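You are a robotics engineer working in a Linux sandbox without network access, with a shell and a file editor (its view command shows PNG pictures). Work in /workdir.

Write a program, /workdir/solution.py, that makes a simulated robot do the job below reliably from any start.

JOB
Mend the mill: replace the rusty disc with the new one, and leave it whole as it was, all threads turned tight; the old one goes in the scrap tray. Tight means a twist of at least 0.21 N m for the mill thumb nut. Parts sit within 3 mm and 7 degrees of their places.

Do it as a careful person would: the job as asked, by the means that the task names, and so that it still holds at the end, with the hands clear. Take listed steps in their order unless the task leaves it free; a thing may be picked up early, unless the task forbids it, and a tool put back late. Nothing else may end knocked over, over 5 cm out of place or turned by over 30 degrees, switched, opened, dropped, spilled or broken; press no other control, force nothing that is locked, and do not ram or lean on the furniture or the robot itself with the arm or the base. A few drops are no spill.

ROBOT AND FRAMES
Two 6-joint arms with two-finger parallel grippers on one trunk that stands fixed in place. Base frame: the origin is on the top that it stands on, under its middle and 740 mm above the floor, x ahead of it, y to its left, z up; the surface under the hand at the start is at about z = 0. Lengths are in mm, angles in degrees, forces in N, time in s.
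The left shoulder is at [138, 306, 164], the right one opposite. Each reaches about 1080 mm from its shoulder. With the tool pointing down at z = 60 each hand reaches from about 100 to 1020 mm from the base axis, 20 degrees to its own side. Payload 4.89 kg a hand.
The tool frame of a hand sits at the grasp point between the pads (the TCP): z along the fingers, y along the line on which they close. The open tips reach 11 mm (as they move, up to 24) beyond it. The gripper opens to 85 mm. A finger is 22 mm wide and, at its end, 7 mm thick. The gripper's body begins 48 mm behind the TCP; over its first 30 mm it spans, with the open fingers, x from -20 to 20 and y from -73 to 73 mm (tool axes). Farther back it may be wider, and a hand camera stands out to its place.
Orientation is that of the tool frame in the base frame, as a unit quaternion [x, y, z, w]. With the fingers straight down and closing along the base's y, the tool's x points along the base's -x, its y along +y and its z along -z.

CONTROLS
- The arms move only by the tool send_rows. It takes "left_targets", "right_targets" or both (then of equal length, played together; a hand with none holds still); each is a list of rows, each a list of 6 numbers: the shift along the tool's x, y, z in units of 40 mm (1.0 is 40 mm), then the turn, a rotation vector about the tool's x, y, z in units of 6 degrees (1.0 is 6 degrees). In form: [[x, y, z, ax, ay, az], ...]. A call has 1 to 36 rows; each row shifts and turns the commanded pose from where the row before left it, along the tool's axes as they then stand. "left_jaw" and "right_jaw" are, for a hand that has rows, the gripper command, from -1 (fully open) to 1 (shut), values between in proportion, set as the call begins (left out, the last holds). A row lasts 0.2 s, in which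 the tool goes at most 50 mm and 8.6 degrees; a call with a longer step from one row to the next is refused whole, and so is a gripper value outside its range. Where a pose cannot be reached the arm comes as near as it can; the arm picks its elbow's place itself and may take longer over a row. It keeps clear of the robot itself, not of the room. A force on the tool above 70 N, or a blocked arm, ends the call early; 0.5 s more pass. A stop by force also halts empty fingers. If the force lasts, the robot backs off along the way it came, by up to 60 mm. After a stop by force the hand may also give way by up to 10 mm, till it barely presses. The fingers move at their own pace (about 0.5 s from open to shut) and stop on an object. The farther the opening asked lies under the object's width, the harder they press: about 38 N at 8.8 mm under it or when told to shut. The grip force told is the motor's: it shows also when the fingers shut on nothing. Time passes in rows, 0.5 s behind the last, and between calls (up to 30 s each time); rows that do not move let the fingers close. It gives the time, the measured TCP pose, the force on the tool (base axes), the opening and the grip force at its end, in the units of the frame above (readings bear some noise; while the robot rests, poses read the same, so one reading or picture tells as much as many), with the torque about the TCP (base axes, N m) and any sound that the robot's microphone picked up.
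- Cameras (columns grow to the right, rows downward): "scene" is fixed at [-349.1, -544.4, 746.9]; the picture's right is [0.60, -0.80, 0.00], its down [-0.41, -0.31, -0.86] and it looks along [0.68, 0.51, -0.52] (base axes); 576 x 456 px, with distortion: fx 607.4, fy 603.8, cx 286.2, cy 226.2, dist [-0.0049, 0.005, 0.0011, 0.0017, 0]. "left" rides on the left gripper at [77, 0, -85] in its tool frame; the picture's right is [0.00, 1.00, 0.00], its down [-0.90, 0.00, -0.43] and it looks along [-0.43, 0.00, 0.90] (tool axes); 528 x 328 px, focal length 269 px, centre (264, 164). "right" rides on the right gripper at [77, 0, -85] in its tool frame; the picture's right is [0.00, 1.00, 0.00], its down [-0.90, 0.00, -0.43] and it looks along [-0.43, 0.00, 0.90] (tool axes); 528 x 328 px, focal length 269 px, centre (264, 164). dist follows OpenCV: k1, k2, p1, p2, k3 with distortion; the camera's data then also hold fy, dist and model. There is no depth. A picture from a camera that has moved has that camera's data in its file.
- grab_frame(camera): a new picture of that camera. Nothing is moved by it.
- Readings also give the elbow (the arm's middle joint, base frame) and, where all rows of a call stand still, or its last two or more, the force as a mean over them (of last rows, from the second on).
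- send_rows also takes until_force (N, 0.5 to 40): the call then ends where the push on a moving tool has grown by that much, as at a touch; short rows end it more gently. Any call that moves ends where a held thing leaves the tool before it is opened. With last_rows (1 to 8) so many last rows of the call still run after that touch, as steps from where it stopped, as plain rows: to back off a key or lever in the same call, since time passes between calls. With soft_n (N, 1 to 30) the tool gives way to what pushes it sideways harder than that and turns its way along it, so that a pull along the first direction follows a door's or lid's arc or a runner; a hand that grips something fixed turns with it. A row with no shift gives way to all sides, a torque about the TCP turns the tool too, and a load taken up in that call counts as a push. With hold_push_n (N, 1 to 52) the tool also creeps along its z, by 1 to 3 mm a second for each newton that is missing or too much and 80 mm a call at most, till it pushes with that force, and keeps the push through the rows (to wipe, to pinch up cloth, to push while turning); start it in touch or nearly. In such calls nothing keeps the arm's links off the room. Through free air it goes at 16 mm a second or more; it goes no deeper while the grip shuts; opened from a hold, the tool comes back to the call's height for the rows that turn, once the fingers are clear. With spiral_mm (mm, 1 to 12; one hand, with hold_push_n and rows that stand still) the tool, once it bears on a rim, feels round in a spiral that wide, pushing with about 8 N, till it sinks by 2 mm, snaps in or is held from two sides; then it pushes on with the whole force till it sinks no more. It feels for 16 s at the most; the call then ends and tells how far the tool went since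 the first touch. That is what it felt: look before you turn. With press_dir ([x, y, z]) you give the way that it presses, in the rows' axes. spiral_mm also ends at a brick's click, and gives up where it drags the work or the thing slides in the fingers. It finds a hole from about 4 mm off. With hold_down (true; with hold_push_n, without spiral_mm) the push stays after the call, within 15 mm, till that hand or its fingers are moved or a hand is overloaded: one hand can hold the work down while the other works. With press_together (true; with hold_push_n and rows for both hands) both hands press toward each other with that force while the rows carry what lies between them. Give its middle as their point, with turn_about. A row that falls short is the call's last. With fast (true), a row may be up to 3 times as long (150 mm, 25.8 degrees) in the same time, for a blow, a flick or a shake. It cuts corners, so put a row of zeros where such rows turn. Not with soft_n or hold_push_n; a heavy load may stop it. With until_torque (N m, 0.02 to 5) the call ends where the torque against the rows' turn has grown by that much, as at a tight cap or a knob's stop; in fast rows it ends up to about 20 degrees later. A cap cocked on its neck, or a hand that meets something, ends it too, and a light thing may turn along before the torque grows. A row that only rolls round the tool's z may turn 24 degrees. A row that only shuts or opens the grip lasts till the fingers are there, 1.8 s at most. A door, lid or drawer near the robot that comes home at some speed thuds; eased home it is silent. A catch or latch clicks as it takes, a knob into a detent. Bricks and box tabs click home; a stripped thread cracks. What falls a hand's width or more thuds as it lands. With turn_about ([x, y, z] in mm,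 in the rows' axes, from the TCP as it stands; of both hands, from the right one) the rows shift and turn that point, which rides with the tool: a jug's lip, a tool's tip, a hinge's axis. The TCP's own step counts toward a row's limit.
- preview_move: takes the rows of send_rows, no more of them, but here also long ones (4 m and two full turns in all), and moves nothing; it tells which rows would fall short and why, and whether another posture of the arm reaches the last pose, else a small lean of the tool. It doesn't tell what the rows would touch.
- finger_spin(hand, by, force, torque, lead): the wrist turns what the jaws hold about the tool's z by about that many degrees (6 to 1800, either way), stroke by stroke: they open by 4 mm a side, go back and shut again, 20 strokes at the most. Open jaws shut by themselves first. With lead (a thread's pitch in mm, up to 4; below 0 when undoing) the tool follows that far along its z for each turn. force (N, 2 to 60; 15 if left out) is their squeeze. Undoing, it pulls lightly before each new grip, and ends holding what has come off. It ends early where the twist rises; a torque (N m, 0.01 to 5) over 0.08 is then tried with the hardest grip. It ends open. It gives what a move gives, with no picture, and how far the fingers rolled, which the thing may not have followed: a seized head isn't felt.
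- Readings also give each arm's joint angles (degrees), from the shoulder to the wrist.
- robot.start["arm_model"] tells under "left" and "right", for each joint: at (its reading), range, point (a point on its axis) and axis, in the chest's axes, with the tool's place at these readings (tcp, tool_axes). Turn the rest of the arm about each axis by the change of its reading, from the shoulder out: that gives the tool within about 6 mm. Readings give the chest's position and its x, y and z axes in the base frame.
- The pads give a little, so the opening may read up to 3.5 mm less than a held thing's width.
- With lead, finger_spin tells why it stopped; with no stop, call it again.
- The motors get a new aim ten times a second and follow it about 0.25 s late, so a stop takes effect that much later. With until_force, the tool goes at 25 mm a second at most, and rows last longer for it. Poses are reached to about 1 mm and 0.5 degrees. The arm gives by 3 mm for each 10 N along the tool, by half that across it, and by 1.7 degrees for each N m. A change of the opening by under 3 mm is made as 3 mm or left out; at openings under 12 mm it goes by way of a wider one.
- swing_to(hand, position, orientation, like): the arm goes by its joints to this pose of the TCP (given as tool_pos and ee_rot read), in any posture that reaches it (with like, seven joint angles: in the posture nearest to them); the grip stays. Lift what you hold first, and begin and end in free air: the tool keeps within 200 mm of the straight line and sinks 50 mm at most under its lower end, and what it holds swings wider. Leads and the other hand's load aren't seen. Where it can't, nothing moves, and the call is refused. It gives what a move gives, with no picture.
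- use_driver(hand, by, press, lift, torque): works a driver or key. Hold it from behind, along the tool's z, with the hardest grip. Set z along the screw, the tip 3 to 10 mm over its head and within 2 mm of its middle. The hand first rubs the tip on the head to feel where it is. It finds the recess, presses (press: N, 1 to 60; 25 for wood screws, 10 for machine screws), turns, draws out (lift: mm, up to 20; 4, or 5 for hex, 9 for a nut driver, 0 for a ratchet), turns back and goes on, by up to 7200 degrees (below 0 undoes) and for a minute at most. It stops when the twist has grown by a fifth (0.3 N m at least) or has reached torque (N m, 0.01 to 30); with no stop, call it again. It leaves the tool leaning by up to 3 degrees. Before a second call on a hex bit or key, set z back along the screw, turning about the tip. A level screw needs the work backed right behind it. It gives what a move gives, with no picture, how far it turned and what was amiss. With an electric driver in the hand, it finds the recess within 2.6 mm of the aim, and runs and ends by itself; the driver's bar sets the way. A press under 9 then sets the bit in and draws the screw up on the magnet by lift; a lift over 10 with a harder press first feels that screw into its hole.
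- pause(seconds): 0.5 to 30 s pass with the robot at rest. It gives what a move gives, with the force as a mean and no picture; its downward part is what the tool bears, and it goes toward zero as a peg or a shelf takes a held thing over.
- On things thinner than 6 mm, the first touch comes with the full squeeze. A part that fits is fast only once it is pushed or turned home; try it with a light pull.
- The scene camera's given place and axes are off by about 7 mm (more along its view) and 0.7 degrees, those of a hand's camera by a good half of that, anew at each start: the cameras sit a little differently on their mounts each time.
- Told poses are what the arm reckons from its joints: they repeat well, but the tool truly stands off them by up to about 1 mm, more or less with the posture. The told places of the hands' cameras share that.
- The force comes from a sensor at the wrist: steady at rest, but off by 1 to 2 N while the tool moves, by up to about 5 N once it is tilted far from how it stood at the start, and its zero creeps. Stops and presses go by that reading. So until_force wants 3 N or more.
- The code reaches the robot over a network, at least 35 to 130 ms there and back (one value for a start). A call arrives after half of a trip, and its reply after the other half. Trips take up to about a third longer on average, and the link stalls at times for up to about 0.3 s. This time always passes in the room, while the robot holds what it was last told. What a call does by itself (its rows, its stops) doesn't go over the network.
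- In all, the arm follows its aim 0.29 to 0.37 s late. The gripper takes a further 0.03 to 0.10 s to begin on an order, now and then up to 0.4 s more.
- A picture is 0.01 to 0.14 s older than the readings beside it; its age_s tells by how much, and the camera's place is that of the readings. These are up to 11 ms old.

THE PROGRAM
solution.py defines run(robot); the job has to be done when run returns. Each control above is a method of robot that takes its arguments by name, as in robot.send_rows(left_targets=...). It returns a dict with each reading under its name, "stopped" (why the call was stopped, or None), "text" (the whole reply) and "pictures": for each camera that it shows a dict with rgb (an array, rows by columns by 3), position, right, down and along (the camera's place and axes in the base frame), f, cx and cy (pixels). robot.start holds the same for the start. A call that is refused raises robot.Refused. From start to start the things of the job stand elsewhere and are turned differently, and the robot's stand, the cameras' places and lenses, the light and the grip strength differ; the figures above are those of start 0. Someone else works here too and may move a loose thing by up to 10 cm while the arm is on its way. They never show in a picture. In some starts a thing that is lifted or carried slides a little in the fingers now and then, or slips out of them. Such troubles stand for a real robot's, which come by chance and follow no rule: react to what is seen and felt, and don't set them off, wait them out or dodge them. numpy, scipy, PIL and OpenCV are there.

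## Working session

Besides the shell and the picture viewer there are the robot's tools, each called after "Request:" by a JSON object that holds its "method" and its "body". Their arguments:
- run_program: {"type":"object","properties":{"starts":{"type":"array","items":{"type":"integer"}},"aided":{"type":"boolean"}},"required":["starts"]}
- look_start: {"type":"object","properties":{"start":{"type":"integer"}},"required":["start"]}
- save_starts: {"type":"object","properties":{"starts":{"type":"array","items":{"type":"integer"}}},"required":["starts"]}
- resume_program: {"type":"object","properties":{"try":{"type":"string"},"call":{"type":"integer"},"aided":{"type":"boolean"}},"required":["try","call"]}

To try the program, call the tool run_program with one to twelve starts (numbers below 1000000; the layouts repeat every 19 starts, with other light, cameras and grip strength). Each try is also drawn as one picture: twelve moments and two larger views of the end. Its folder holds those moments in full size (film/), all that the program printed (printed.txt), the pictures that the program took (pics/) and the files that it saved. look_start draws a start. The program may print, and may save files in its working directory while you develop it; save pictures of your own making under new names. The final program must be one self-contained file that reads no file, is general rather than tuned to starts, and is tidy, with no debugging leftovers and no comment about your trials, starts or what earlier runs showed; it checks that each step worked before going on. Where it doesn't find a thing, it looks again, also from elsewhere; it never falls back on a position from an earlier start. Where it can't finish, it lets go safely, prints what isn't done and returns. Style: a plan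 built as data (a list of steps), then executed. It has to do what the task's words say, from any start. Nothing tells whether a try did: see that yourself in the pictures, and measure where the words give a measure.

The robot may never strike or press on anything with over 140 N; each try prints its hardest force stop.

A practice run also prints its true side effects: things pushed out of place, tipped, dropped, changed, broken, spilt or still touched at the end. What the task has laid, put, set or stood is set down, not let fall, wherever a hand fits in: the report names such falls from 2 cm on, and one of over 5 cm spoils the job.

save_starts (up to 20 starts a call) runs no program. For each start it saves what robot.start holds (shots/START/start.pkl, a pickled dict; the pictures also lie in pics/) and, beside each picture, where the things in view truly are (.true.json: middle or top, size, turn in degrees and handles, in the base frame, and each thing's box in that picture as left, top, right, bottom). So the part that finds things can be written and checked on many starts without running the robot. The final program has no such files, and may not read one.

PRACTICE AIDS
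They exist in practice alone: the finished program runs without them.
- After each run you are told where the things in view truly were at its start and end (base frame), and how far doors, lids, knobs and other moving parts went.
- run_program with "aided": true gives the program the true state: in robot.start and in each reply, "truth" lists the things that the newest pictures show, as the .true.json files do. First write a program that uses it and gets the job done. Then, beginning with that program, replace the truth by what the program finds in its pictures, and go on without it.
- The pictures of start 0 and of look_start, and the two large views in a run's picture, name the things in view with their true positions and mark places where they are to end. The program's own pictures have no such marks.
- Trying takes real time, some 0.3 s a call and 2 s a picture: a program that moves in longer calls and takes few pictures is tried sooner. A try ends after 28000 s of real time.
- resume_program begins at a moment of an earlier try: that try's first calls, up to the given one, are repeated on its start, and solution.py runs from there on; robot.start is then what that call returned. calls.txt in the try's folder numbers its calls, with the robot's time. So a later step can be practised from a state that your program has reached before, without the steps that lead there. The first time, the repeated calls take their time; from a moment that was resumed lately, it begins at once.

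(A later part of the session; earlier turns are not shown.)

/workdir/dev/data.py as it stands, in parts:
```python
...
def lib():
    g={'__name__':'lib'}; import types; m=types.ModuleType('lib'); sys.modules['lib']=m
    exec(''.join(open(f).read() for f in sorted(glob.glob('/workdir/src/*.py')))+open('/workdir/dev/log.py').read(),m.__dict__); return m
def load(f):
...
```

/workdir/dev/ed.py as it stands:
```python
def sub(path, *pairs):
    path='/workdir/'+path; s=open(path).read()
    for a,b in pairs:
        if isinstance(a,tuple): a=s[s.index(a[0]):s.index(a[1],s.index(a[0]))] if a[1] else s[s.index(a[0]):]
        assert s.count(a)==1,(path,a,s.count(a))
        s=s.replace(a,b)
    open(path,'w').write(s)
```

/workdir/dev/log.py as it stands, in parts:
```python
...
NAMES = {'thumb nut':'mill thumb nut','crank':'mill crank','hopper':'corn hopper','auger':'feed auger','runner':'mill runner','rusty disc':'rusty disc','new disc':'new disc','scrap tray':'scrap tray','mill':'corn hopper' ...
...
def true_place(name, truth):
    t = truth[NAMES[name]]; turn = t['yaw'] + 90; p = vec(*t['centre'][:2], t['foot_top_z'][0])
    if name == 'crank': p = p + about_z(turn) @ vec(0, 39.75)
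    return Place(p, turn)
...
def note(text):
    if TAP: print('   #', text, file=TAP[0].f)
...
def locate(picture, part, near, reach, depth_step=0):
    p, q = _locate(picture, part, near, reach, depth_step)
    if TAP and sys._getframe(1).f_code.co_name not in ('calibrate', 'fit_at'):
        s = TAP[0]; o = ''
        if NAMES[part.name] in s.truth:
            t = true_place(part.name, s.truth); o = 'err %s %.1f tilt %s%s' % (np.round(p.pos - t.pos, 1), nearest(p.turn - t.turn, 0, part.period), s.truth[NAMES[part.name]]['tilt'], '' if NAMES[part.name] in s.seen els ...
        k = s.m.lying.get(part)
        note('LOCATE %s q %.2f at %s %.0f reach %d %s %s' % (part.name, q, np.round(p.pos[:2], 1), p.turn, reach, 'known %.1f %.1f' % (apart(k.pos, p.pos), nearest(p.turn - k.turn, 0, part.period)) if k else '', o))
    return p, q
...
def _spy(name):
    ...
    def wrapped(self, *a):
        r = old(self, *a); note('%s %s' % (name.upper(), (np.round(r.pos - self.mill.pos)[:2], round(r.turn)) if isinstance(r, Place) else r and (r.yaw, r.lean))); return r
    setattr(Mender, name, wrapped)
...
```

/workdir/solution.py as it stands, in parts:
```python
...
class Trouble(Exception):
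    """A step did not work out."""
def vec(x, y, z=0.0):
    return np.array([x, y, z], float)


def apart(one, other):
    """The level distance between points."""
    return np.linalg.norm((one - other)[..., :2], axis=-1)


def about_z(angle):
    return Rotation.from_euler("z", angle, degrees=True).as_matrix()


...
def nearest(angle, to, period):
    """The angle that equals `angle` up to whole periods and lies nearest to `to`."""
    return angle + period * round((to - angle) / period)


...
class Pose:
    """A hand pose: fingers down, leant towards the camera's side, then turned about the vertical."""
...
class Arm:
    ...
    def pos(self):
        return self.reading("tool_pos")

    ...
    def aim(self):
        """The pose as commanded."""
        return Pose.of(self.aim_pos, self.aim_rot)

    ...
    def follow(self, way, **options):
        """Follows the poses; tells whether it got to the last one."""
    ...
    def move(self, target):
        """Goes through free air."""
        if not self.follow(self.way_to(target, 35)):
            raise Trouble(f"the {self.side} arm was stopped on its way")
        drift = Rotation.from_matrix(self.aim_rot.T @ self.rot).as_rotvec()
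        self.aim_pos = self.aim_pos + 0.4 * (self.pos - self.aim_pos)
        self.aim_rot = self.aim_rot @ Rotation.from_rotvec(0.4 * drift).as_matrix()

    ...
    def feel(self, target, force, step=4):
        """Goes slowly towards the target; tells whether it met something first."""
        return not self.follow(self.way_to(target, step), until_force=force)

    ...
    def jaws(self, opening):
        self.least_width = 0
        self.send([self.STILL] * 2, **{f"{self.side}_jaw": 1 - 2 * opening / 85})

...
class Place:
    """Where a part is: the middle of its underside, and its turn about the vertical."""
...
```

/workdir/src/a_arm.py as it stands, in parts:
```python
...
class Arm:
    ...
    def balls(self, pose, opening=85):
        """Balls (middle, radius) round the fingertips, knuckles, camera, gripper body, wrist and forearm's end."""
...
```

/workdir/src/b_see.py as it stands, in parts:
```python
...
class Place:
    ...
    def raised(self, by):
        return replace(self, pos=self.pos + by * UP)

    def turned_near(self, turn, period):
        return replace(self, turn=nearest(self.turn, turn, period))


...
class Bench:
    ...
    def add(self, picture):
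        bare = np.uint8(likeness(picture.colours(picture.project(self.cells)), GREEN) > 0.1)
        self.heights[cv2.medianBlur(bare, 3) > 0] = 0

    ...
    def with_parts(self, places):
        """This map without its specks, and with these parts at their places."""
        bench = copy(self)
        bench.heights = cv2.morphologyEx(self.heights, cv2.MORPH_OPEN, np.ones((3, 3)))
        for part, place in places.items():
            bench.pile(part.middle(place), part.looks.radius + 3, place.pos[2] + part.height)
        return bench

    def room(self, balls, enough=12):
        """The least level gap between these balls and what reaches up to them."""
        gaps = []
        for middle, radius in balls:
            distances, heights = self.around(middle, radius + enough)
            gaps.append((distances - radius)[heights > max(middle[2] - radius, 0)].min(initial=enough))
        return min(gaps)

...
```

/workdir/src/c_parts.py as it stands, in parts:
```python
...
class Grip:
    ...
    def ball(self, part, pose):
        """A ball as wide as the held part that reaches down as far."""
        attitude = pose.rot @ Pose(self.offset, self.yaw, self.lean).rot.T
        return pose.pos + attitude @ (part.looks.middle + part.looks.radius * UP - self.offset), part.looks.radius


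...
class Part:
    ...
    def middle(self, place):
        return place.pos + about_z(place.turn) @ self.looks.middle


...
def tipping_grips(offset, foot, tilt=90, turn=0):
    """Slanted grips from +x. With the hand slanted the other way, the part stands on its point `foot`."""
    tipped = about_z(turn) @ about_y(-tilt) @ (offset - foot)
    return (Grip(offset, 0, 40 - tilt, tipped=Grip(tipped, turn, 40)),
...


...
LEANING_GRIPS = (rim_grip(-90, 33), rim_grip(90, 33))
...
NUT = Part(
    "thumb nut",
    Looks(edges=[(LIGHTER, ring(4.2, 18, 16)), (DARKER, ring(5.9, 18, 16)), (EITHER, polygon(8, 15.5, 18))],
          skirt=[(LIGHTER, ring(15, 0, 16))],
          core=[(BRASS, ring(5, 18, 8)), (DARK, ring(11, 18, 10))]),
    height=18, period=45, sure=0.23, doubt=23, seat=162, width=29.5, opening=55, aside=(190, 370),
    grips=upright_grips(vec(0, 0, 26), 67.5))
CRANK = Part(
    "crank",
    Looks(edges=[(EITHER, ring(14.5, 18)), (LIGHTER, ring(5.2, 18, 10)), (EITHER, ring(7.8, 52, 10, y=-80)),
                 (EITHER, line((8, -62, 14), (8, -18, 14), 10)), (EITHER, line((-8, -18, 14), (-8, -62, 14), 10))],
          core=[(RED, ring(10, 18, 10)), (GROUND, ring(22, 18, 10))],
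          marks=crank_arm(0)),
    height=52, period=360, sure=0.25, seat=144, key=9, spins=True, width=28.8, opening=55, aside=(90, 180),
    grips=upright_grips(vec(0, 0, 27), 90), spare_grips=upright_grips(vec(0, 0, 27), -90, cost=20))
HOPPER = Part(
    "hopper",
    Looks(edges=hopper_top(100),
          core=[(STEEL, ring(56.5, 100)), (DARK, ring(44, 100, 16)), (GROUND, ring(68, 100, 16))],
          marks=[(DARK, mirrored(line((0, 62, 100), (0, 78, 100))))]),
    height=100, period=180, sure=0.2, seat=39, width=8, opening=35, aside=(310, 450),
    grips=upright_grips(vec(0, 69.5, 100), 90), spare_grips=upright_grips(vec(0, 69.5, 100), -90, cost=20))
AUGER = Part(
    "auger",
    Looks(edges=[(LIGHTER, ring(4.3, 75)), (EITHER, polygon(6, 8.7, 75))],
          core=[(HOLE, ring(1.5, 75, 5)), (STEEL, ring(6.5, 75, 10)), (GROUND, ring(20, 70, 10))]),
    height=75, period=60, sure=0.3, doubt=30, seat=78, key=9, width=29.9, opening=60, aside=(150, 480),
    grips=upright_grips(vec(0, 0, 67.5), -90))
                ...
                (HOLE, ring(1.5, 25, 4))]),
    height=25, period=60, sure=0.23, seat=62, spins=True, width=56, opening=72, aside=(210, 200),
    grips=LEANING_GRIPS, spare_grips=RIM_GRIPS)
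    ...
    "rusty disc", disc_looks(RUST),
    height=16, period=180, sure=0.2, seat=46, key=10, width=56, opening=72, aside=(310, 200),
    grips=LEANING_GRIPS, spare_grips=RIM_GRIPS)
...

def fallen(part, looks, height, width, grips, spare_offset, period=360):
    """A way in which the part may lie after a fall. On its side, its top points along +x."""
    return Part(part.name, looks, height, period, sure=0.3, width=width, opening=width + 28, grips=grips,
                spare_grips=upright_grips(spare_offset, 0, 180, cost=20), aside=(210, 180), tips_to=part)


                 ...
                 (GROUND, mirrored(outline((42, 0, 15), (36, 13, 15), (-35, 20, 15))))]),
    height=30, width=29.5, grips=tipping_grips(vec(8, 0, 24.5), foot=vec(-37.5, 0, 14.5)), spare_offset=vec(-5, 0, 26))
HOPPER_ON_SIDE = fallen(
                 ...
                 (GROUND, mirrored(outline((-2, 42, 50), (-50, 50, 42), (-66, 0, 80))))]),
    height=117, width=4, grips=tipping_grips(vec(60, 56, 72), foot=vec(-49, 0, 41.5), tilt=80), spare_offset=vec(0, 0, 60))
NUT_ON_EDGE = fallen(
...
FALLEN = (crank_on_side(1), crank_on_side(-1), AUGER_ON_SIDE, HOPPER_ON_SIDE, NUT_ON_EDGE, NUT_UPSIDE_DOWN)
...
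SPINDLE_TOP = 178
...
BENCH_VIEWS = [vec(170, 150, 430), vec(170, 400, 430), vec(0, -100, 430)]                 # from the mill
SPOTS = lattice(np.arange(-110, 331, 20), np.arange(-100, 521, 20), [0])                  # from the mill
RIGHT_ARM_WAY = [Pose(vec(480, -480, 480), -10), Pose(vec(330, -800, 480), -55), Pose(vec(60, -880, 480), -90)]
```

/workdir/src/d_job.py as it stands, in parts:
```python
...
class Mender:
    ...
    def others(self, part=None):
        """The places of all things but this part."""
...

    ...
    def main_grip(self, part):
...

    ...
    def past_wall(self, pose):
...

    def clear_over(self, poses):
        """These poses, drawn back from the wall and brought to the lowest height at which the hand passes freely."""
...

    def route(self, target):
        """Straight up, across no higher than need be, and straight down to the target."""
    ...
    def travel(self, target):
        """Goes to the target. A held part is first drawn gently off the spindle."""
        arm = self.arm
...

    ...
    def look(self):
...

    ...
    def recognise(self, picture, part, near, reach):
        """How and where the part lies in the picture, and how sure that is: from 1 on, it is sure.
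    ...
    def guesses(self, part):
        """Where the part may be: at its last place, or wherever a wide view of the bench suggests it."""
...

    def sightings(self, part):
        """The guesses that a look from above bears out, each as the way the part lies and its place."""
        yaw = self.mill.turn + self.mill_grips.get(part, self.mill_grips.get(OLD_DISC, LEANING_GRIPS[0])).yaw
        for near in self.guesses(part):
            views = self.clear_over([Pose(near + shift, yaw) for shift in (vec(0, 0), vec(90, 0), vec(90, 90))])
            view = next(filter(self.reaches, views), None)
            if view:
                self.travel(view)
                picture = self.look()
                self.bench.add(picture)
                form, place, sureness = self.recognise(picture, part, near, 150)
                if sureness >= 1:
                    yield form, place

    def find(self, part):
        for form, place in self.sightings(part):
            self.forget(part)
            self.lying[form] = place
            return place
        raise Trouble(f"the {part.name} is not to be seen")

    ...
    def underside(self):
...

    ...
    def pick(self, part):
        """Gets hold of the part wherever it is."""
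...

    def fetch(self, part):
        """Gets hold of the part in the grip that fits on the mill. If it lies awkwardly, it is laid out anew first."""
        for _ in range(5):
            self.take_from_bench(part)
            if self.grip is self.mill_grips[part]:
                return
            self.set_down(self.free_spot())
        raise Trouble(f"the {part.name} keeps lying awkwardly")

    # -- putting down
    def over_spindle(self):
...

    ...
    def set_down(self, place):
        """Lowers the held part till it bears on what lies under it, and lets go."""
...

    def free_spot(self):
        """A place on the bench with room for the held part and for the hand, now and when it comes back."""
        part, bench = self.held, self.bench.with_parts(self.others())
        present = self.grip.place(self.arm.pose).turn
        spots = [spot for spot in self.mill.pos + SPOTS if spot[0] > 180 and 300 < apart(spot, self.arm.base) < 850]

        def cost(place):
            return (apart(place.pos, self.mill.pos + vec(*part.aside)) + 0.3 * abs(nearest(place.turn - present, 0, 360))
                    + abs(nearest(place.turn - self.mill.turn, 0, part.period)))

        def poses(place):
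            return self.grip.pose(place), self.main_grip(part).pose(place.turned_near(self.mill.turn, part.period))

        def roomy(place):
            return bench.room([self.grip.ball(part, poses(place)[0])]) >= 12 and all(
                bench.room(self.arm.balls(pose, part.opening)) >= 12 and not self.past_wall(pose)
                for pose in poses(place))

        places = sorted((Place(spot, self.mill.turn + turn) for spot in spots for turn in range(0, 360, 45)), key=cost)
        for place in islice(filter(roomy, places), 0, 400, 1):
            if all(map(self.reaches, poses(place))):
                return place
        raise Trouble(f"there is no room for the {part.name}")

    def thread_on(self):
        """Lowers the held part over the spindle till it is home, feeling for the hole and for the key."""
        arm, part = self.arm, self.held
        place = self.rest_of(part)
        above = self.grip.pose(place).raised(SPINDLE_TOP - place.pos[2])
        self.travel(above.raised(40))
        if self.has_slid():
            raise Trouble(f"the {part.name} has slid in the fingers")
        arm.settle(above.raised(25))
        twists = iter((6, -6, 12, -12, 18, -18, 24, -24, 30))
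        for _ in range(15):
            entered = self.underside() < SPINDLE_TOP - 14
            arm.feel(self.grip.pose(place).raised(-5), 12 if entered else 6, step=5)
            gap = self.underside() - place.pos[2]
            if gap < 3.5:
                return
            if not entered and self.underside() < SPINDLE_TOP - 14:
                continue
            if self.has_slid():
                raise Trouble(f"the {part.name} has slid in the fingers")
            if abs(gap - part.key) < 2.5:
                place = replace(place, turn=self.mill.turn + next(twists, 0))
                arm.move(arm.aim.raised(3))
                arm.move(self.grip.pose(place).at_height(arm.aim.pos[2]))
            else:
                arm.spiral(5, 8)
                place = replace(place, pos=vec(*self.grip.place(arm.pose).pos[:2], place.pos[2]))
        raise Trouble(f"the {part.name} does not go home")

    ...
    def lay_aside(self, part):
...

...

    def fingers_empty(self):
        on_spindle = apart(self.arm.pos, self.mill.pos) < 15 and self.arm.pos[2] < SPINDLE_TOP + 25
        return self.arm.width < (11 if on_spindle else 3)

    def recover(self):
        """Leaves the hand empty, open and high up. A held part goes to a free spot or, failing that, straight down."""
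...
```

View /workdir/v/a.png

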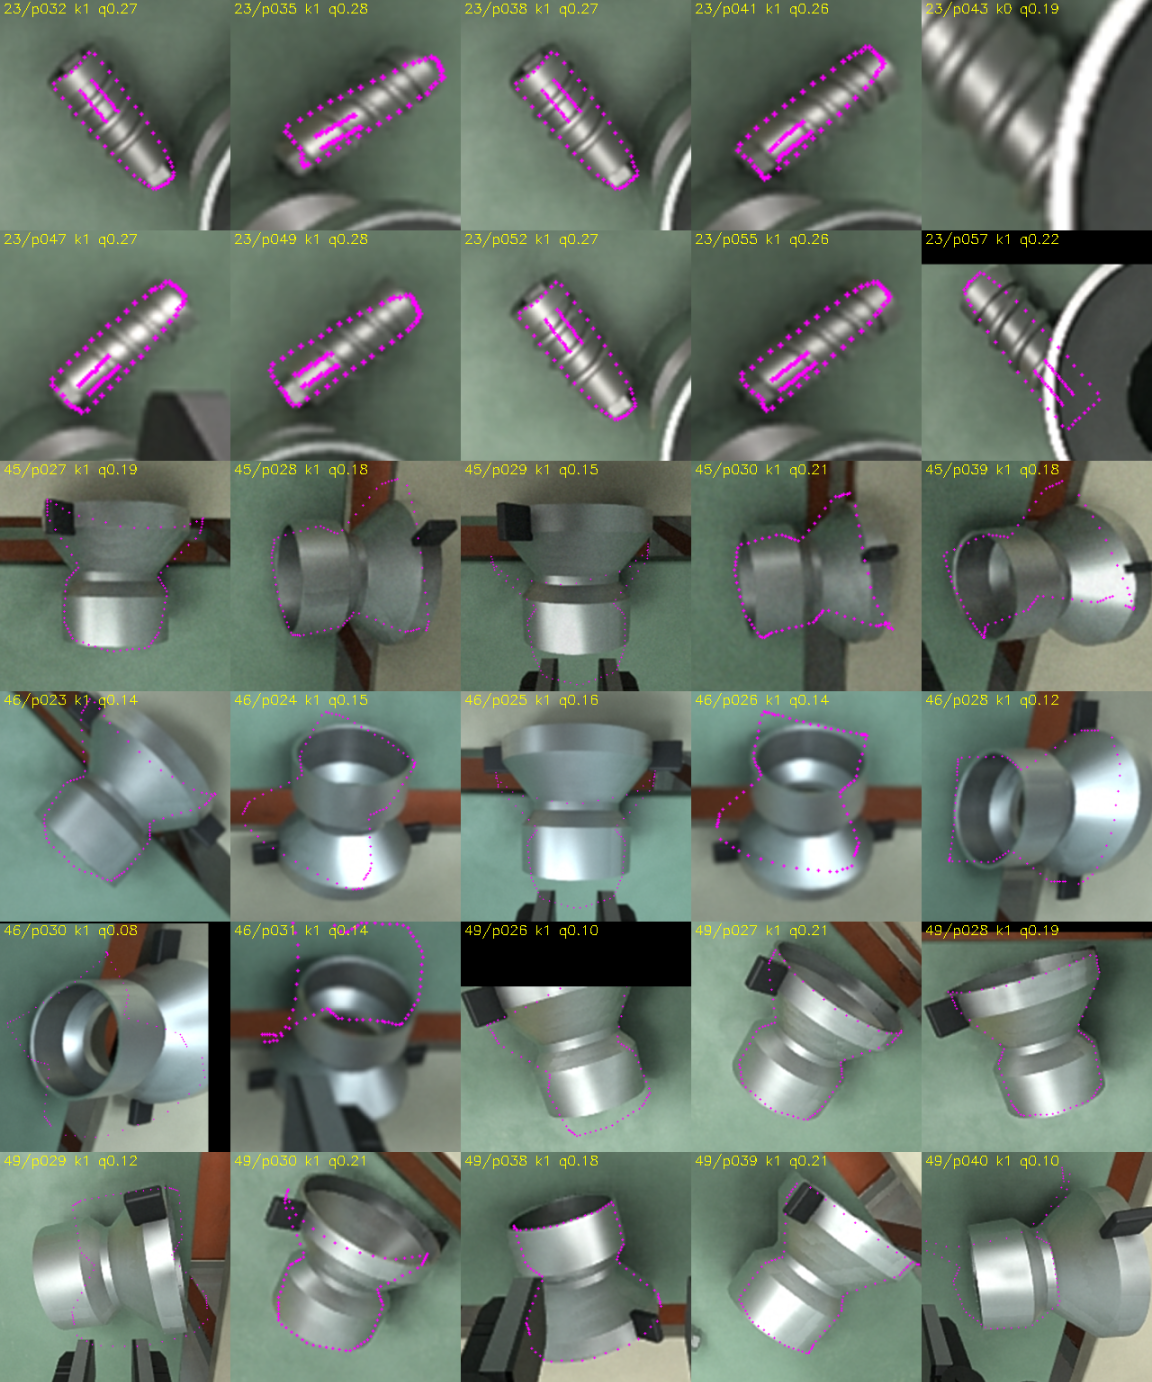

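```bash
cd /workdir/dev && python3 - <<'E'
from ed import sub
sub('src/c_parts.py',
('def fallen(part, looks, height, width, grips, spare_offset, period=360):','def fallen(part, looks, height, width, grips, spare_offset, period=360, sure=0.3):'),
('period, sure=0.3, width=width,','period, sure, width=width,'),
('spare_offset=vec(-5, 0, 26))','spare_offset=vec(-5, 0, 26),\n    sure=0.22)'),
('period=360, sure=0.25, seat=144','period=360, sure=0.29, seat=144'))
sub('dev/log.py',
("else r and (r.yaw, r.lean))); return r","else r and (r[0].yaw, r[0].lean, 'tip' if r[0].tipped else '', round(r[1].yaw)))); return r"),
("            t = true_place(part.name, s.truth); o =","            t = true_place(part.name, s.truth) if not part.tips_to else Place(vec(*s.truth[NAMES[part.name]]['centre'][:2]) - part.middle(p) + p.pos, p.turn); o ="),
("note('LOCATE %s q","note('LOCATE %s%s q"),
("% (part.name, q, np.round(p.pos[:2], 1)","% (part.name, ' form%d' % FALLEN.index(part) if part.tips_to else '', q, np.round(p.pos[:2], 1)"))
E
cd .. && cat src/*.py dev/log.py > solution.py && python3 -m py_compile solution.py && python3 -m pyflakes solution.py 2>&1 | head; awk 'length>120{print FILENAME": "FNR}' src/*.py
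```

```text
python3.13: No module named pyflakes
src/c_parts.py: 182
src/d_job.py: 254
```

Request:
{"method": "run_program", "body": {"starts": [20,31,34], "aided": true}}

```text
start 20: the program ran to its end; ended at 770 s after 457 calls; force stops 0; side effects: none; picture: runs/022_start20/film.png
truly, at the start (base frame, mm): new disc middle [244.0, -193.0, 8.0], turned -52.0 degrees; mill runner middle [270.0, 40.0, 74.0], turned -90.0 degrees; feed auger middle [270.0, 40.0, 115.0], turned -90.0 degrees; corn hopper middle [270.0, 40.0, 89.0], turned -90.0 degrees; mill crank middle [270.0, 0.0, 170.0], turned -90.0 degrees; mill thumb nut middle [270.0, 40.0, 171.0], turned -90.0 degrees; scrap top [330.0, 340.0, 4.0], turned -90.0 degrees; corn mill leaflet middle [551.0, -181.0, 133.0], turned -96.0 degrees; scrap tray middle [330.0, 340.0, 13.0], turned -90.0 degrees
truly, at the end (base frame, mm): new disc middle [270.0, 41.0, 54.0], turned -90.0 degrees; mill runner middle [270.0, 40.0, 74.0], turned -90.0 degrees; feed auger middle [270.0, 40.0, 115.0], turned -91.0 degrees; corn hopper middle [270.0, 41.0, 89.0], turned -90.0 degrees; mill crank middle [269.0, 1.0, 170.0], turned -91.0 degrees; mill thumb nut middle [270.0, 40.0, 171.0], turned 161.0 degrees; rusty disc middle [329.0, 338.0, 12.0], turned -180.0 degrees; scrap top [330.0, 340.0, 4.0], turned -90.0 degrees; scrap tray middle [330.0, 340.0, 13.0], turned -90.0 degrees
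Could not put on the new disc: the part slipped out of the fingers.
Could not put on the new disc: the fingers did not get the new disc.
The mill is mended.

start 31: the program ran to its end; ended at 681 s after 417 calls; force stops 0; side effects: none; picture: runs/022_start31/film.png
truly, at the start (base frame, mm): new disc middle [196.0, -306.0, 8.0], turned -128.0 degrees; mill runner middle [420.0, -60.0, 74.0], turned -90.0 degrees; feed auger middle [420.0, -60.0, 115.0], turned -90.0 degrees; corn hopper middle [420.0, -60.0, 89.0], turned -90.0 degrees; mill crank middle [420.0, -100.0, 170.0], turned -90.0 degrees; mill thumb nut middle [420.0, -60.0, 171.0], turned -90.0 degrees; scrap top [480.0, 240.0, 4.0], turned -90.0 degrees; corn mill leaflet middle [596.0, -394.0, 133.0], turned -104.0 degrees; scrap tray middle [480.0, 240.0, 13.0], turned -90.0 degrees
truly, at the end (base frame, mm): new disc middle [421.0, -60.0, 54.0], turned -90.0 degrees; mill runner middle [420.0, -60.0, 74.0], turned -90.0 degrees; feed auger middle [420.0, -60.0, 115.0], turned -87.0 degrees; corn hopper middle [421.0, -60.0, 89.0], turned -90.0 degrees; mill crank middle [420.0, -100.0, 170.0], turned -90.0 degrees; mill thumb nut middle [420.0, -60.0, 171.0], turned 146.0 degrees; rusty disc middle [481.0, 241.0, 12.0], turned 0.0 degrees; scrap top [480.0, 240.0, 4.0], turned -90.0 degrees
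The mill is mended.

start 34: the program ran to its end; ended at 695 s after 424 calls; force stops 0; side effects: none; picture: runs/022_start34/film.png
truly, at the start (base frame, mm): new disc middle [230.0, -221.0, 8.0], turned -101.0 degrees; mill runner middle [220.0, -60.0, 74.0], turned -90.0 degrees; feed auger middle [220.0, -60.0, 115.0], turned -90.0 degrees; corn hopper middle [220.0, -60.0, 89.0], turned -90.0 degrees; mill crank middle [220.0, -100.0, 170.0], turned -90.0 degrees; mill thumb nut middle [220.0, -60.0, 171.0], turned -90.0 degrees; corn mill leaflet middle [406.0, -337.0, 133.0], turned -88.0 degrees
truly, at the end (base frame, mm): new disc middle [220.0, -60.0, 54.0], turned -90.0 degrees; mill runner middle [220.0, -60.0, 74.0], turned -90.0 degrees; feed auger middle [220.0, -60.0, 115.0], turned -90.0 degrees; corn hopper middle [220.0, -60.0, 89.0], turned -90.0 degrees; mill crank middle [220.0, -99.0, 170.0], turned -90.0 degrees; mill thumb nut middle [220.0, -60.0, 171.0], turned 150.0 degrees; rusty disc middle [282.0, 240.0, 12.0], turned -178.0 degrees; scrap top [280.0, 240.0, 4.0], turned -90.0 degrees; scrap tray middle [280.0, 240.0, 13.0], turned -90.0 degrees
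The mill is mended.
```

```bash
cd /workdir && grep -n "STEP put on the new disc" -A75 runs/022_start20/log.txt | grep -v "settle<" | cut -c1-190 | head -70; echo; grep -h "FREE_SPOT\|BEST_GRIP" runs/022_start31/log.txt | tr '\n' ' ' | tr -s ' '; echo; grep -h "LOCATE.*reach 150" runs/022_start31/log.txt | cut -c12-140; grep -c preview runs/022*/log.txt; grep -c spiral runs/022*/log.txt
```

```text
191:   # STEP put on the new disc
192-226 t375 move_along<travel<guesses [328.1, -150.6, 429.9] yaw -0.0 tilt 14.9 F [-1.0, -0.2, 0.7] T -0.03 w 72.4  
193-228 PIC p018 ['guesses', 'sightings'] 
194-   # LOCATE new disc q 0.46 at [ 241.6 -193.7] 37 reach 450  err [-2.4 -0.7  0. ] -0.6 tilt 0
195-230 t380 move_along<travel<sightings [241.5, -194.4, 332.3] yaw -90.3 tilt 0.1 F [0.6, 0.1, 0.2] T 0.0 w 72.4  
196-232 PIC p019 ['sightings', 'take_from_bench'] 
197-   # LOCATE new disc q 0.56 at [ 242.5 -192.8] 37 reach 150  err [-1.5  0.2  0. ] -1.4 tilt 0
198-   # BEST_GRIP (90, 0, '', 127)
199-234 t388 move_along<travel<shut_on [242.3, -192.8, 50.5] yaw 126.6 tilt 0.3 F [0.2, 0.0, 0.5] T 0.01 w 72.4  
200-235 t389 jaws<shut_on<take_from_bench [242.3, -192.7, 50.6] yaw 126.6 tilt 0.1 F [0.6, 0.0, 0.1] T 0.0 w 72.4  
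201-236 t391 feel<shut_on<take_from_bench [242.0, -192.8, 21.7] yaw 126.6 tilt 0.3 F [-0.4, -0.3, 0.3] T 0.03 w 72.4  
202-237 t392 move_along<move<settle [242.0, -192.8, 21.9] yaw 126.6 tilt 0.1 F [-0.3, -0.3, 0.2] T 0.01 w 72.4  
203-238 t393 jaws<shut_on<take_from_bench [242.2, -192.7, 22.0] yaw 126.6 tilt 0.3 F [0.9, -0.1, 0.2] T 0.01 w 55.9  
204-   # FREE_SPOT (array([310., 180.]), 0)
205-241 t402 move_along<travel<set_down [492.9, 112.1, 280.7] yaw 5.6 tilt 0.1 F [-0.1, 0.0, -2.1] T 0.01 w 55.9  
206-242 t405 move_along<travel<set_down [580.7, 219.8, 61.1] yaw 89.7 tilt 0.3 F [0.2, -0.1, -2.3] T 0.0 w 55.9  
207-243 t408 feel<set_down<fetch [580.8, 219.2, 23.0] yaw 89.5 tilt 0.3 F [0.2, 0.4, -2.1] T 0.02 w 55.9 stopped in row 15 : FORCE; the commanded pose now lies on the row's line, as far alon
208-244 t409 move_along<move<let_go [580.9, 219.2, 23.0] yaw 89.5 tilt 0.3 F [-0.1, 0.1, -3.0] T 0.02 w 55.9  
209-245 t411 jaws<let_go<set_down [581.2, 219.3, 23.9] yaw 89.5 tilt 0.3 F [0.4, 0.1, 0.5] T 0.01 w 72.4  
210-246 t412 move_along<move<let_go [581.2, 219.3, 61.1] yaw 89.5 tilt 0.3 F [0.1, -0.4, -0.2] T 0.0 w 72.4  
211-248 t419 move_along<travel<sightings [580.6, 218.5, 239.7] yaw -90.6 tilt 0.1 F [-0.2, -0.4, 0.6] T 0.01 w 72.4  
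212-250 PIC p020 ['sightings', 'take_from_bench'] 
213-   # LOCATE new disc q 0.62 at [580.5 217.9] 2 reach 150 known 1.3 2.7 err [-0.5 -1.1  0. ] -0.8 tilt 0
214-   # BEST_GRIP (-90, 33, '', -88)
215-252 t423 move_along<travel<shut_on [581.1, 223.8, 50.5] yaw -87.6 tilt 32.9 F [1.3, 0.1, 2.9] T -0.07 w 72.4  
216-253 t424 jaws<shut_on<take_from_bench [580.9, 223.7, 50.8] yaw -87.6 tilt 32.9 F [1.3, 0.0, 2.3] T -0.06 w 72.4  
217-254 t426 feel<shut_on<take_from_bench [581.1, 224.5, 24.7] yaw -87.6 tilt 32.9 F [1.2, 0.6, 2.8] T -0.05 w 72.4  
218-255 t427 move_along<move<settle [581.2, 224.5, 24.8] yaw -87.6 tilt 32.9 F [1.2, 0.7, 2.5] T -0.05 w 72.4  
219-256 t428 move_along<move<settle [581.2, 224.5, 24.8] yaw -87.6 tilt 32.9 F [0.7, 0.8, 2.2] T -0.01 w 72.4  
220-257 t429 move_along<move<settle [580.2, 224.6, 24.8] yaw -87.6 tilt 32.9 F [1.3, 0.4, 2.5] T -0.06 w 72.4  
221-258 t431 jaws<shut_on<take_from_bench [580.2, 224.2, 24.9] yaw -88.0 tilt 33.0 F [-0.2, 0.8, 5.5] T -0.07 w 55.9  
222-259 t434 move_along<travel<thread_on [381.2, 110.2, 133.8] yaw -89.7 tilt 33.1 F [1.5, 0.7, 2.1] T -0.1 w 29.2 stopped in row 13 : the held thing left the tool 
223-   # TROUBLE the part slipped out of the fingers
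224-   # FREE_SPOT (array([310., 180.]), 0)
225-262 t437 move_along<travel<set_down [579.6, 225.1, 64.4] yaw -90.4 tilt 32.9 F [1.2, 1.1, 2.7] T -0.04 w 0.0  
226-263 t441 feel<set_down<recover [580.0, 225.3, 26.5] yaw -90.4 tilt 32.8 F [1.6, 0.5, 2.8] T -0.06 w 0.0 stopped in row 16 : FORCE; the commanded pose now lies on the row's line, as far a
227-264 t442 move_along<move<let_go [579.9, 225.3, 26.5] yaw -90.4 tilt 32.8 F [1.4, 0.4, 2.9] T -0.05 w 0.0  
228-265 t443 jaws<let_go<set_down [579.9, 225.3, 26.7] yaw -90.4 tilt 32.8 F [1.7, 0.9, 2.2] T -0.09 w 72.1  
229-266 t444 move_along<move<let_go [579.3, 225.3, 60.8] yaw -90.4 tilt 32.8 F [0.8, 0.4, 1.8] T -0.02 w 72.1  
230-267 t445 jaws<withdraw<recover [579.6, 225.3, 60.9] yaw -90.4 tilt 32.8 F [1.2, 0.0, 2.0] T -0.07 w 85.2  
231-268 t447 move_along<move<withdraw [579.9, 226.4, 240.3] yaw -90.2 tilt 33.1 F [1.5, 1.0, 2.0] T -0.1 w 84.8  
232-270 t449 move_along<travel<sightings [580.9, 220.6, 240.3] yaw -90.2 tilt 0.1 F [-0.1, 0.4, 0.0] T 0.01 w 84.8  
233-272 PIC p021 ['sightings', 'take_from_bench'] 
234-   # LOCATE new disc q 0.52 at [436.2 142.7] 168 reach 150 known 163.4 -11.1 err [-1.8  1.7  0. ] -0.5 tilt 0
235-   # BEST_GRIP (90, 0, '', 438)
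236-274 t457 move_along<travel<shut_on [435.9, 143.3, 51.1] yaw 78.6 tilt 0.0 F [0.4, 0.0, 0.6] T 0.01 w 84.8  
237-275 t459 jaws<shut_on<take_from_bench [435.9, 143.3, 51.2] yaw 78.6 tilt 0.1 F [0.5, 0.2, 0.5] T 0.02 w 72.1  
238-276 t461 feel<shut_on<take_from_bench [436.0, 143.3, 21.4] yaw 78.6 tilt 0.1 F [0.0, -0.2, 0.3] T 0.03 w 72.1  
239-277 t462 move_along<move<settle [435.9, 143.3, 21.4] yaw 78.6 tilt 0.1 F [0.1, 0.0, 0.5] T 0.04 w 72.1  
240-278 t463 move_along<move<settle [436.5, 142.0, 21.3] yaw 78.6 tilt 0.1 F [-0.5, -0.3, 0.4] T 0.03 w 72.1  
241-279 t463 move_along<move<settle [436.8, 143.0, 22.1] yaw 78.6 tilt 0.1 F [-0.1, -0.4, -0.2] T 0.03 w 72.1  
242-280 t465 jaws<shut_on<take_from_bench [436.0, 143.3, 23.7] yaw 78.6 tilt 0.0 F [-1.4, 1.0, 5.7] T 0.01 w 0.0  
243-   # TROUBLE the fingers did not get the new disc
244-281 t467 jaws<withdraw<recover [435.9, 143.4, 23.7] yaw 78.6 tilt 0.0 F [0.3, -0.1, 0.2] T 0.03 w 34.9  
245-282 t469 move_along<move<withdraw [436.7, 143.3, 240.7] yaw 78.6 tilt 0.1 F [0.0, 0.2, -0.1] T 0.01 w 34.9  
246-284 t475 move_along<travel<sightings [436.9, 142.9, 239.8] yaw -90.3 tilt 0.3 F [0.5, 0.1, -0.8] T 0.02 w 34.9  
247-286 PIC p022 ['sightings', 'take_from_bench'] 
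248-   # LOCATE new disc q 0.53 at [520.2  91.2] 169 reach 150 known 98.5 0.5 err [-2.8 -0.8  0. ] 0.0 tilt 0
249-   # BEST_GRIP (-90, 33, '', 258)
250-288 t479 move_along<travel<shut_on [520.6, 96.3, 50.4] yaw -101.7 tilt 32.8 F [1.5, 0.6, 3.1] T -0.06 w 34.9  
251-289 t480 jaws<shut_on<take_from_bench [520.7, 96.3, 50.5] yaw -101.6 tilt 32.8 F [1.3, 0.0, 3.3] T -0.06 w 72.1  
252-290 t483 feel<shut_on<take_from_bench [521.3, 96.3, 25.1] yaw -101.6 tilt 32.8 F [1.4, 0.2, 2.9] T -0.05 w 72.1  
253-291 t483 move_along<move<settle [521.3, 96.3, 25.1] yaw -101.6 tilt 32.8 F [1.5, 0.4, 3.0] T -0.06 w 72.1  
254-292 t485 jaws<shut_on<take_from_bench [521.5, 96.6, 25.3] yaw -101.6 tilt 33.2 F [1.1, 0.9, 2.7] T -0.04 w 55.9  
255-293 t490 move_along<travel<thread_on [269.2, 45.4, 242.4] yaw -90.4 tilt 33.2 F [1.1, 0.7, -0.9] T -0.04 w 55.9  
256-295 PIC p023 ['has_slid', 'thread_on'] HELD new disc off [-1.   0.5 -0.2] turn 0.0 tilt 0
257-   # SLIDE new disc -1.2
258-296 t492 move_along<move<settle [269.4, 44.8, 227.5] yaw -90.0 tilt 33.2 F [1.8, 0.2, -0.4] T -0.09 w 55.9  
259-297 t497 feel<thread_on<put_on [269.8, 44.8, 142.0] yaw -90.0 tilt 32.9 F [1.4, 0.6, -0.1] T -0.07 w 55.9 stopped in row 20 : FORCE; the commanded pose now lies on the row's line, as far
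260-298 t501 feel<thread_on<put_on [270.1, 44.9, 71.0] yaw -90.1 tilt 33.1 F [1.4, 0.6, -0.5] T -0.07 w 55.9 stopped in row 16 : FORCE; the commanded pose now lies on the row's line, as far 

 # FREE_SPOT (array([210., 360.]), 270) # FREE_SPOT (array([110., 160.]), 0) # FREE_SPOT (array([310., 440.]), 0) # FREE_SPOT (array([130., 480.]), 0) # FREE_SPOT (array([210., 200.]), 0) # BEST_GRIP (-90, 33, '', 232) # BEST_GRIP (-90, 33, '', -90) # BEST_GRIP (-90, 0.0, '', -91) # BEST_GRIP (90, 0.0, '', 90) # BEST_GRIP (90, 0.0, '', 90) # BEST_GRIP (67.5, 0.0, '', 2587) 
 thumb nut q 0.52 at [631.2 299.4] 0 reach 150 known 0.5 0.7 err [ 0.2 -0.6  0. ] 0.5 tilt 0
 crank q 0.55 at [529.8  99.1] 0 reach 150 known 1.6 0.6 err [-1.2 -1.7  0. ] 0.2 tilt 0
 hopper q 0.45 at [729.8 380.4] -0 reach 150 known 0.8 -0.1 err [-0.2 -0.6  0. ] -0.4 tilt 0
 auger q 0.48 at [551.1 419.3] 6 reach 150 known 0.5 6.3 err [ 0.1 -0.7  0. ] 5.6 tilt 0
 runner q 0.48 at [630.1 140.4] 0 reach 150 known 0.4 0.5 err [ 0.1 -0.6  0. ] 0.0 tilt 0
 scrap tray q 0.56 at [480.3 240.4] 0 reach 150 known 3.6 1.0 err [0.3 0.4 0. ] 0.5 tilt 0
 rusty disc q 0.51 at [481.  240.3] 90 reach 150 known 0.9 0.3 err [ 0.  -0.7 -4. ] -0.1 tilt 0
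 scrap tray q 0.54 at [479.9 240.7] 0 reach 150 known 0.4 0.9 err [-0.1  0.7  0. ] 0.4 tilt 0
 new disc q 0.48 at [ 196.5 -305.7] 142 reach 150  err [0.5 0.3 0. ] -0.4 tilt 0
 runner q 0.49 at [629.6 140.8] 0 reach 150 known 0.8 1.0 err [-0.4 -0.2  0. ] 0.5 tilt 0
 auger q 0.48 at [551.  419.3] 0 reach 150 known 0.5 0.8 err [ 0.  -0.7  0. ] 0.1 tilt 0
 hopper q 0.45 at [729.9 380.3] -0 reach 150 known 0.9 -0.2 err [-0.1 -0.7  0. ] -0.5 tilt 0
 crank q 0.55 at [530.1  99. ] 0 reach 150 known 1.6 0.3 err [-0.9 -1.8  0. ] 0.0 tilt 0
 thumb nut q 0.53 at [631.1 299.8] 0 reach 150 known 0.7 0.5 err [ 0.1 -0.2  0. ] 0.2 tilt 0
runs/022_start20/log.txt:1
runs/022_start31/log.txt:1
runs/022_start34/log.txt:0
runs/022_start20/log.txt:1
runs/022_start31/log.txt:1
runs/022_start34/log.txt:0
```

View /workdir/runs/022_start20/film.png

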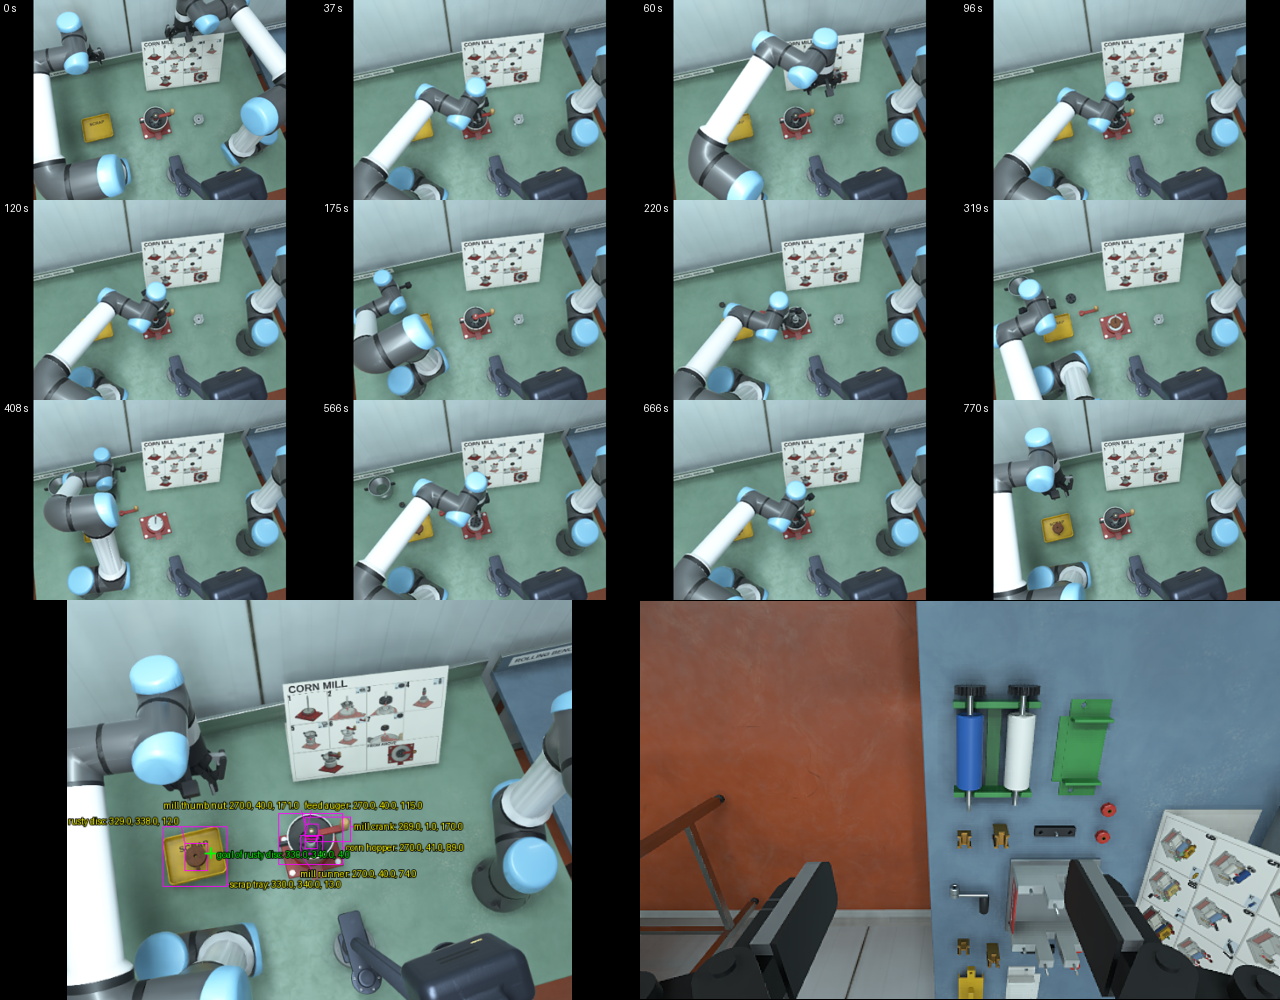

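```bash
cd /workdir/dev && python3 - <<'E'
from ed import sub
sub('src/d_job.py',
(('    def sightings(self','    def find(self'),'''    def sight(self, part, near):
        """Looks for the part from above this point; tells how and where it lies, or None."""
        yaw = self.mill.turn + self.mill_grips.get(part, LEANING_GRIPS[0]).yaw
        views = self.clear_over([Pose(near + shift, yaw) for shift in (vec(0, 0), vec(90, 0), vec(90, 90))])
        view = next(filter(self.reaches, views), None)
        if not view:
            return None
        self.travel(view)
        picture = self.look()
        self.bench.add(picture)
        form, place, sureness = self.recognise(picture, part, near, 150)
        if sureness > 0.6 and apart(place.pos, near) > 30 and not again:
            return self.sight(part, place.pos, again=True)
        return (form, place) if sureness >= 1 else None

    def sightings(self, part):
        return filter(None, (self.sight(part, near) for near in self.guesses(part)))

'''),
('def sight(self, part, near):','def sight(self, part, near, again=False):'),
(('    def free_spot(self','    def thread_on('),'''    def free_spot(self, near=None):
        """A place on the bench with room for the held part and for the hand, now and when it comes back."""
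        part, bench = self.held, self.bench.with_parts(self.others())
        near = self.mill.pos + vec(*part.aside) if near is None else near
        present = self.grip.place(self.arm.pose).turn

        def cost(place):
            askew, swing = nearest(place.turn - self.mill.turn, 0, part.period), nearest(place.turn - present, 0, 360)
            return math.dist(place.pos, near) + abs(askew) + 0.3 * abs(swing)

        def poses(place):
            return self.grip.pose(place), self.main_grip(part).pose(place.turned_near(self.mill.turn, part.period))

        def roomy(place):
            return bench.room([self.grip.ball(part, poses(place)[0])]) >= ROOM and all(
                bench.room(self.arm.balls(pose, part.opening)) >= ROOM and not self.past_wall(pose)
                for pose in poses(place))

        spots = self.mill.pos + SPOTS
        reach = apart(spots, self.arm.base)
        spots = spots[(spots[:, 0] > 180) & (reach > 300) & (reach < 850) & (apart(spots, self.mill.pos) > 170)]
        places = [Place(spot, self.mill.turn + turn) for spot in spots for turn in range(0, 360, 45)]
        for place in islice(filter(roomy, sorted(places, key=cost)), 300):
            if all(map(self.reaches, poses(place))):
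                return place
        raise Trouble(f"there is no room for the {part.name}")

'''),
('''                return
            self.set_down(self.free_spot())
''','''                return
            self.set_down(self.free_spot(near=self.arm.pos))
'''),
('''    def fingers_empty(self):
''','''    def fingers_empty(self):
        self.arm.jaws(0)
'''))
sub('src/b_see.py',
('def room(self, balls, enough=12):','def room(self, balls):'),
('reaches up to them."""','reaches up to them, or ROOM if there is more."""'),
('radius + enough','radius + ROOM'),('initial=enough','initial=ROOM'))
sub('src/c_parts.py',
('np.arange(-110, 331, 20), np.arange(-100, 521, 20), [0])                  #','np.arange(-210, 331, 30), np.arange(-300, 511, 30), [0])                  #'),
('HOVER = ','ROOM = 12              # is enough beside the hand\nHOVER = '),
('aside=(190, 370)','aside=(210, 360)'),('aside=(310, 450)','aside=(300, 450)'),('aside=(210, 200)','aside=(210, 210)'),('aside=(310, 200)','aside=(300, 210)'),('aside=(90, 180)','aside=(120, 150)'),
('''    height=117, width=4, grips=tipping_grips(vec(60, 56, 72), foot=vec(-49, 0, 41.5), tilt=80), spare_offset=vec(0, 0, 60))''',
'''    height=117, width=4, sure=0.17, spare_offset=vec(0, 0, 60),
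    grips=tipping_grips(vec(50, 56, 66), foot=vec(-49, 0, 41.5), tilt=80))'''))
E
cat > exp_fall.py <<'E'


# ---- experiment: forced drops and recovery
def drop_on_way(m, target, rng, lo=0.0, hi=1.0):
    arm = m.arm; part = m.held
    rise = SPINDLE_TOP + 12 - m.underside() if m.over_spindle() else 0
    if rise > 0: arm.feel(arm.aim.raised(rise), 30, step=5)
    way = m.route(target); k = int(min(len(way) - 2, rng.uniform(lo, hi) * len(way)))
    if k > 0: arm.follow(way[:k])
    arm.least_width = 0
    arm.follow(way[max(k, 0):k + 2], left_jaw=1 - 2 * min(85, arm.width + 7) / 85)
    note('XDROP %s from z %.0f at %s' % (part.name, m.underside(), np.round(arm.pos - m.mill.pos)[:2]))
    arm.move(arm.aim.raised(25)); m.recover()
def xfetch(m, part):
    t0 = m.robot.n; first = [None]
    for a in range(4):
        try:
            if part in m.mounted: m.lay_aside(part)
            m.fetch(part); note('XRESULT %s ok attempts %d calls %d' % (part.name, a + 1, m.robot.n - t0)); return True
        except Trouble as t:
            note('TROUBLE %s' % t); m.recover()
    t = m.robot.truth[NAMES[part.name]]
    note('XRESULT %s FAILED at %s tilt %s' % (part.name, np.round(t['centre'] - m.mill.pos), t['tilt'])); return False
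def xpart(m, part, cycles):
    rng = m.rng
    m.pick(part)
    if not cycles: m.set_down(m.free_spot()); return
    for c in range(cycles):
        if c == 0 and part is not NUT: drop_on_way(m, m.grip.pose(m.free_spot()).raised(40), rng, 0, 0.6)
        else:
            spot = m.free_spot(m.mill.pos + vec(rng.uniform(120, 260), rng.uniform(50, 330)))
            m.travel(m.grip.pose(spot).raised(190))
            drop_on_way(m, replace(m.arm.aim, pos=m.arm.aim.pos + about_z(rng.uniform(0, 360)) @ vec(29, 0, -70)), rng, 0, 0.1)
        if not xfetch(m, part): return
    m.set_down(m.free_spot())
def xinit(m): m.rng = np.random.default_rng(int(m.robot.start['pictures']['left']['rgb'].sum()))
ATTEMPTS = 2
CYCLES = ((NUT, 3), (CRANK, 3), (HOPPER, 0), (AUGER, 3))
PLAN = PLAN[:5] + [('x', xinit)] + [('drop ' + p.name, xpart, p, c) for p, c in CYCLES]
E
cat > res.py <<'E'
import sys,glob,re
for f in sorted(glob.glob('/workdir/runs/%s*/log.txt'%sys.argv[1])):
    print(f.split('/')[-2]); cur=''; tilt=False
    for l in open(f):
        l=l.strip()
        if '# XDROP' in l: cur='  '+l[8:].replace('from ',''); tilt=True
        elif cur and '# LOCATE' in l and tilt and 'not in view' not in l: cur+=' tilt '+l.split('tilt')[-1].strip(); tilt=False
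        elif cur and 'BEST_GRIP' in l: cur+=' ['+re.sub(r"[()' ]|np\.\w+",'',l.split('BEST_GRIP')[1])+']'
        elif '# TROUBLE' in l: cur+=' !'+l[10:60]
        elif 'XRESULT' in l: print(cur[:330],'=>',' '.join(l.split()[2:]).replace('thumb nut','').replace('crank','').replace('auger','').replace('hopper','')); cur=''
    if cur: print(cur[:300])
E
cd .. && cat src/*.py dev/log.py dev/exp_fall.py > solution.py && python3 -m py_compile solution.py;  awk 'length>120{print FILENAME": "FNR}' src/*.py
```

```text
(no output)
```

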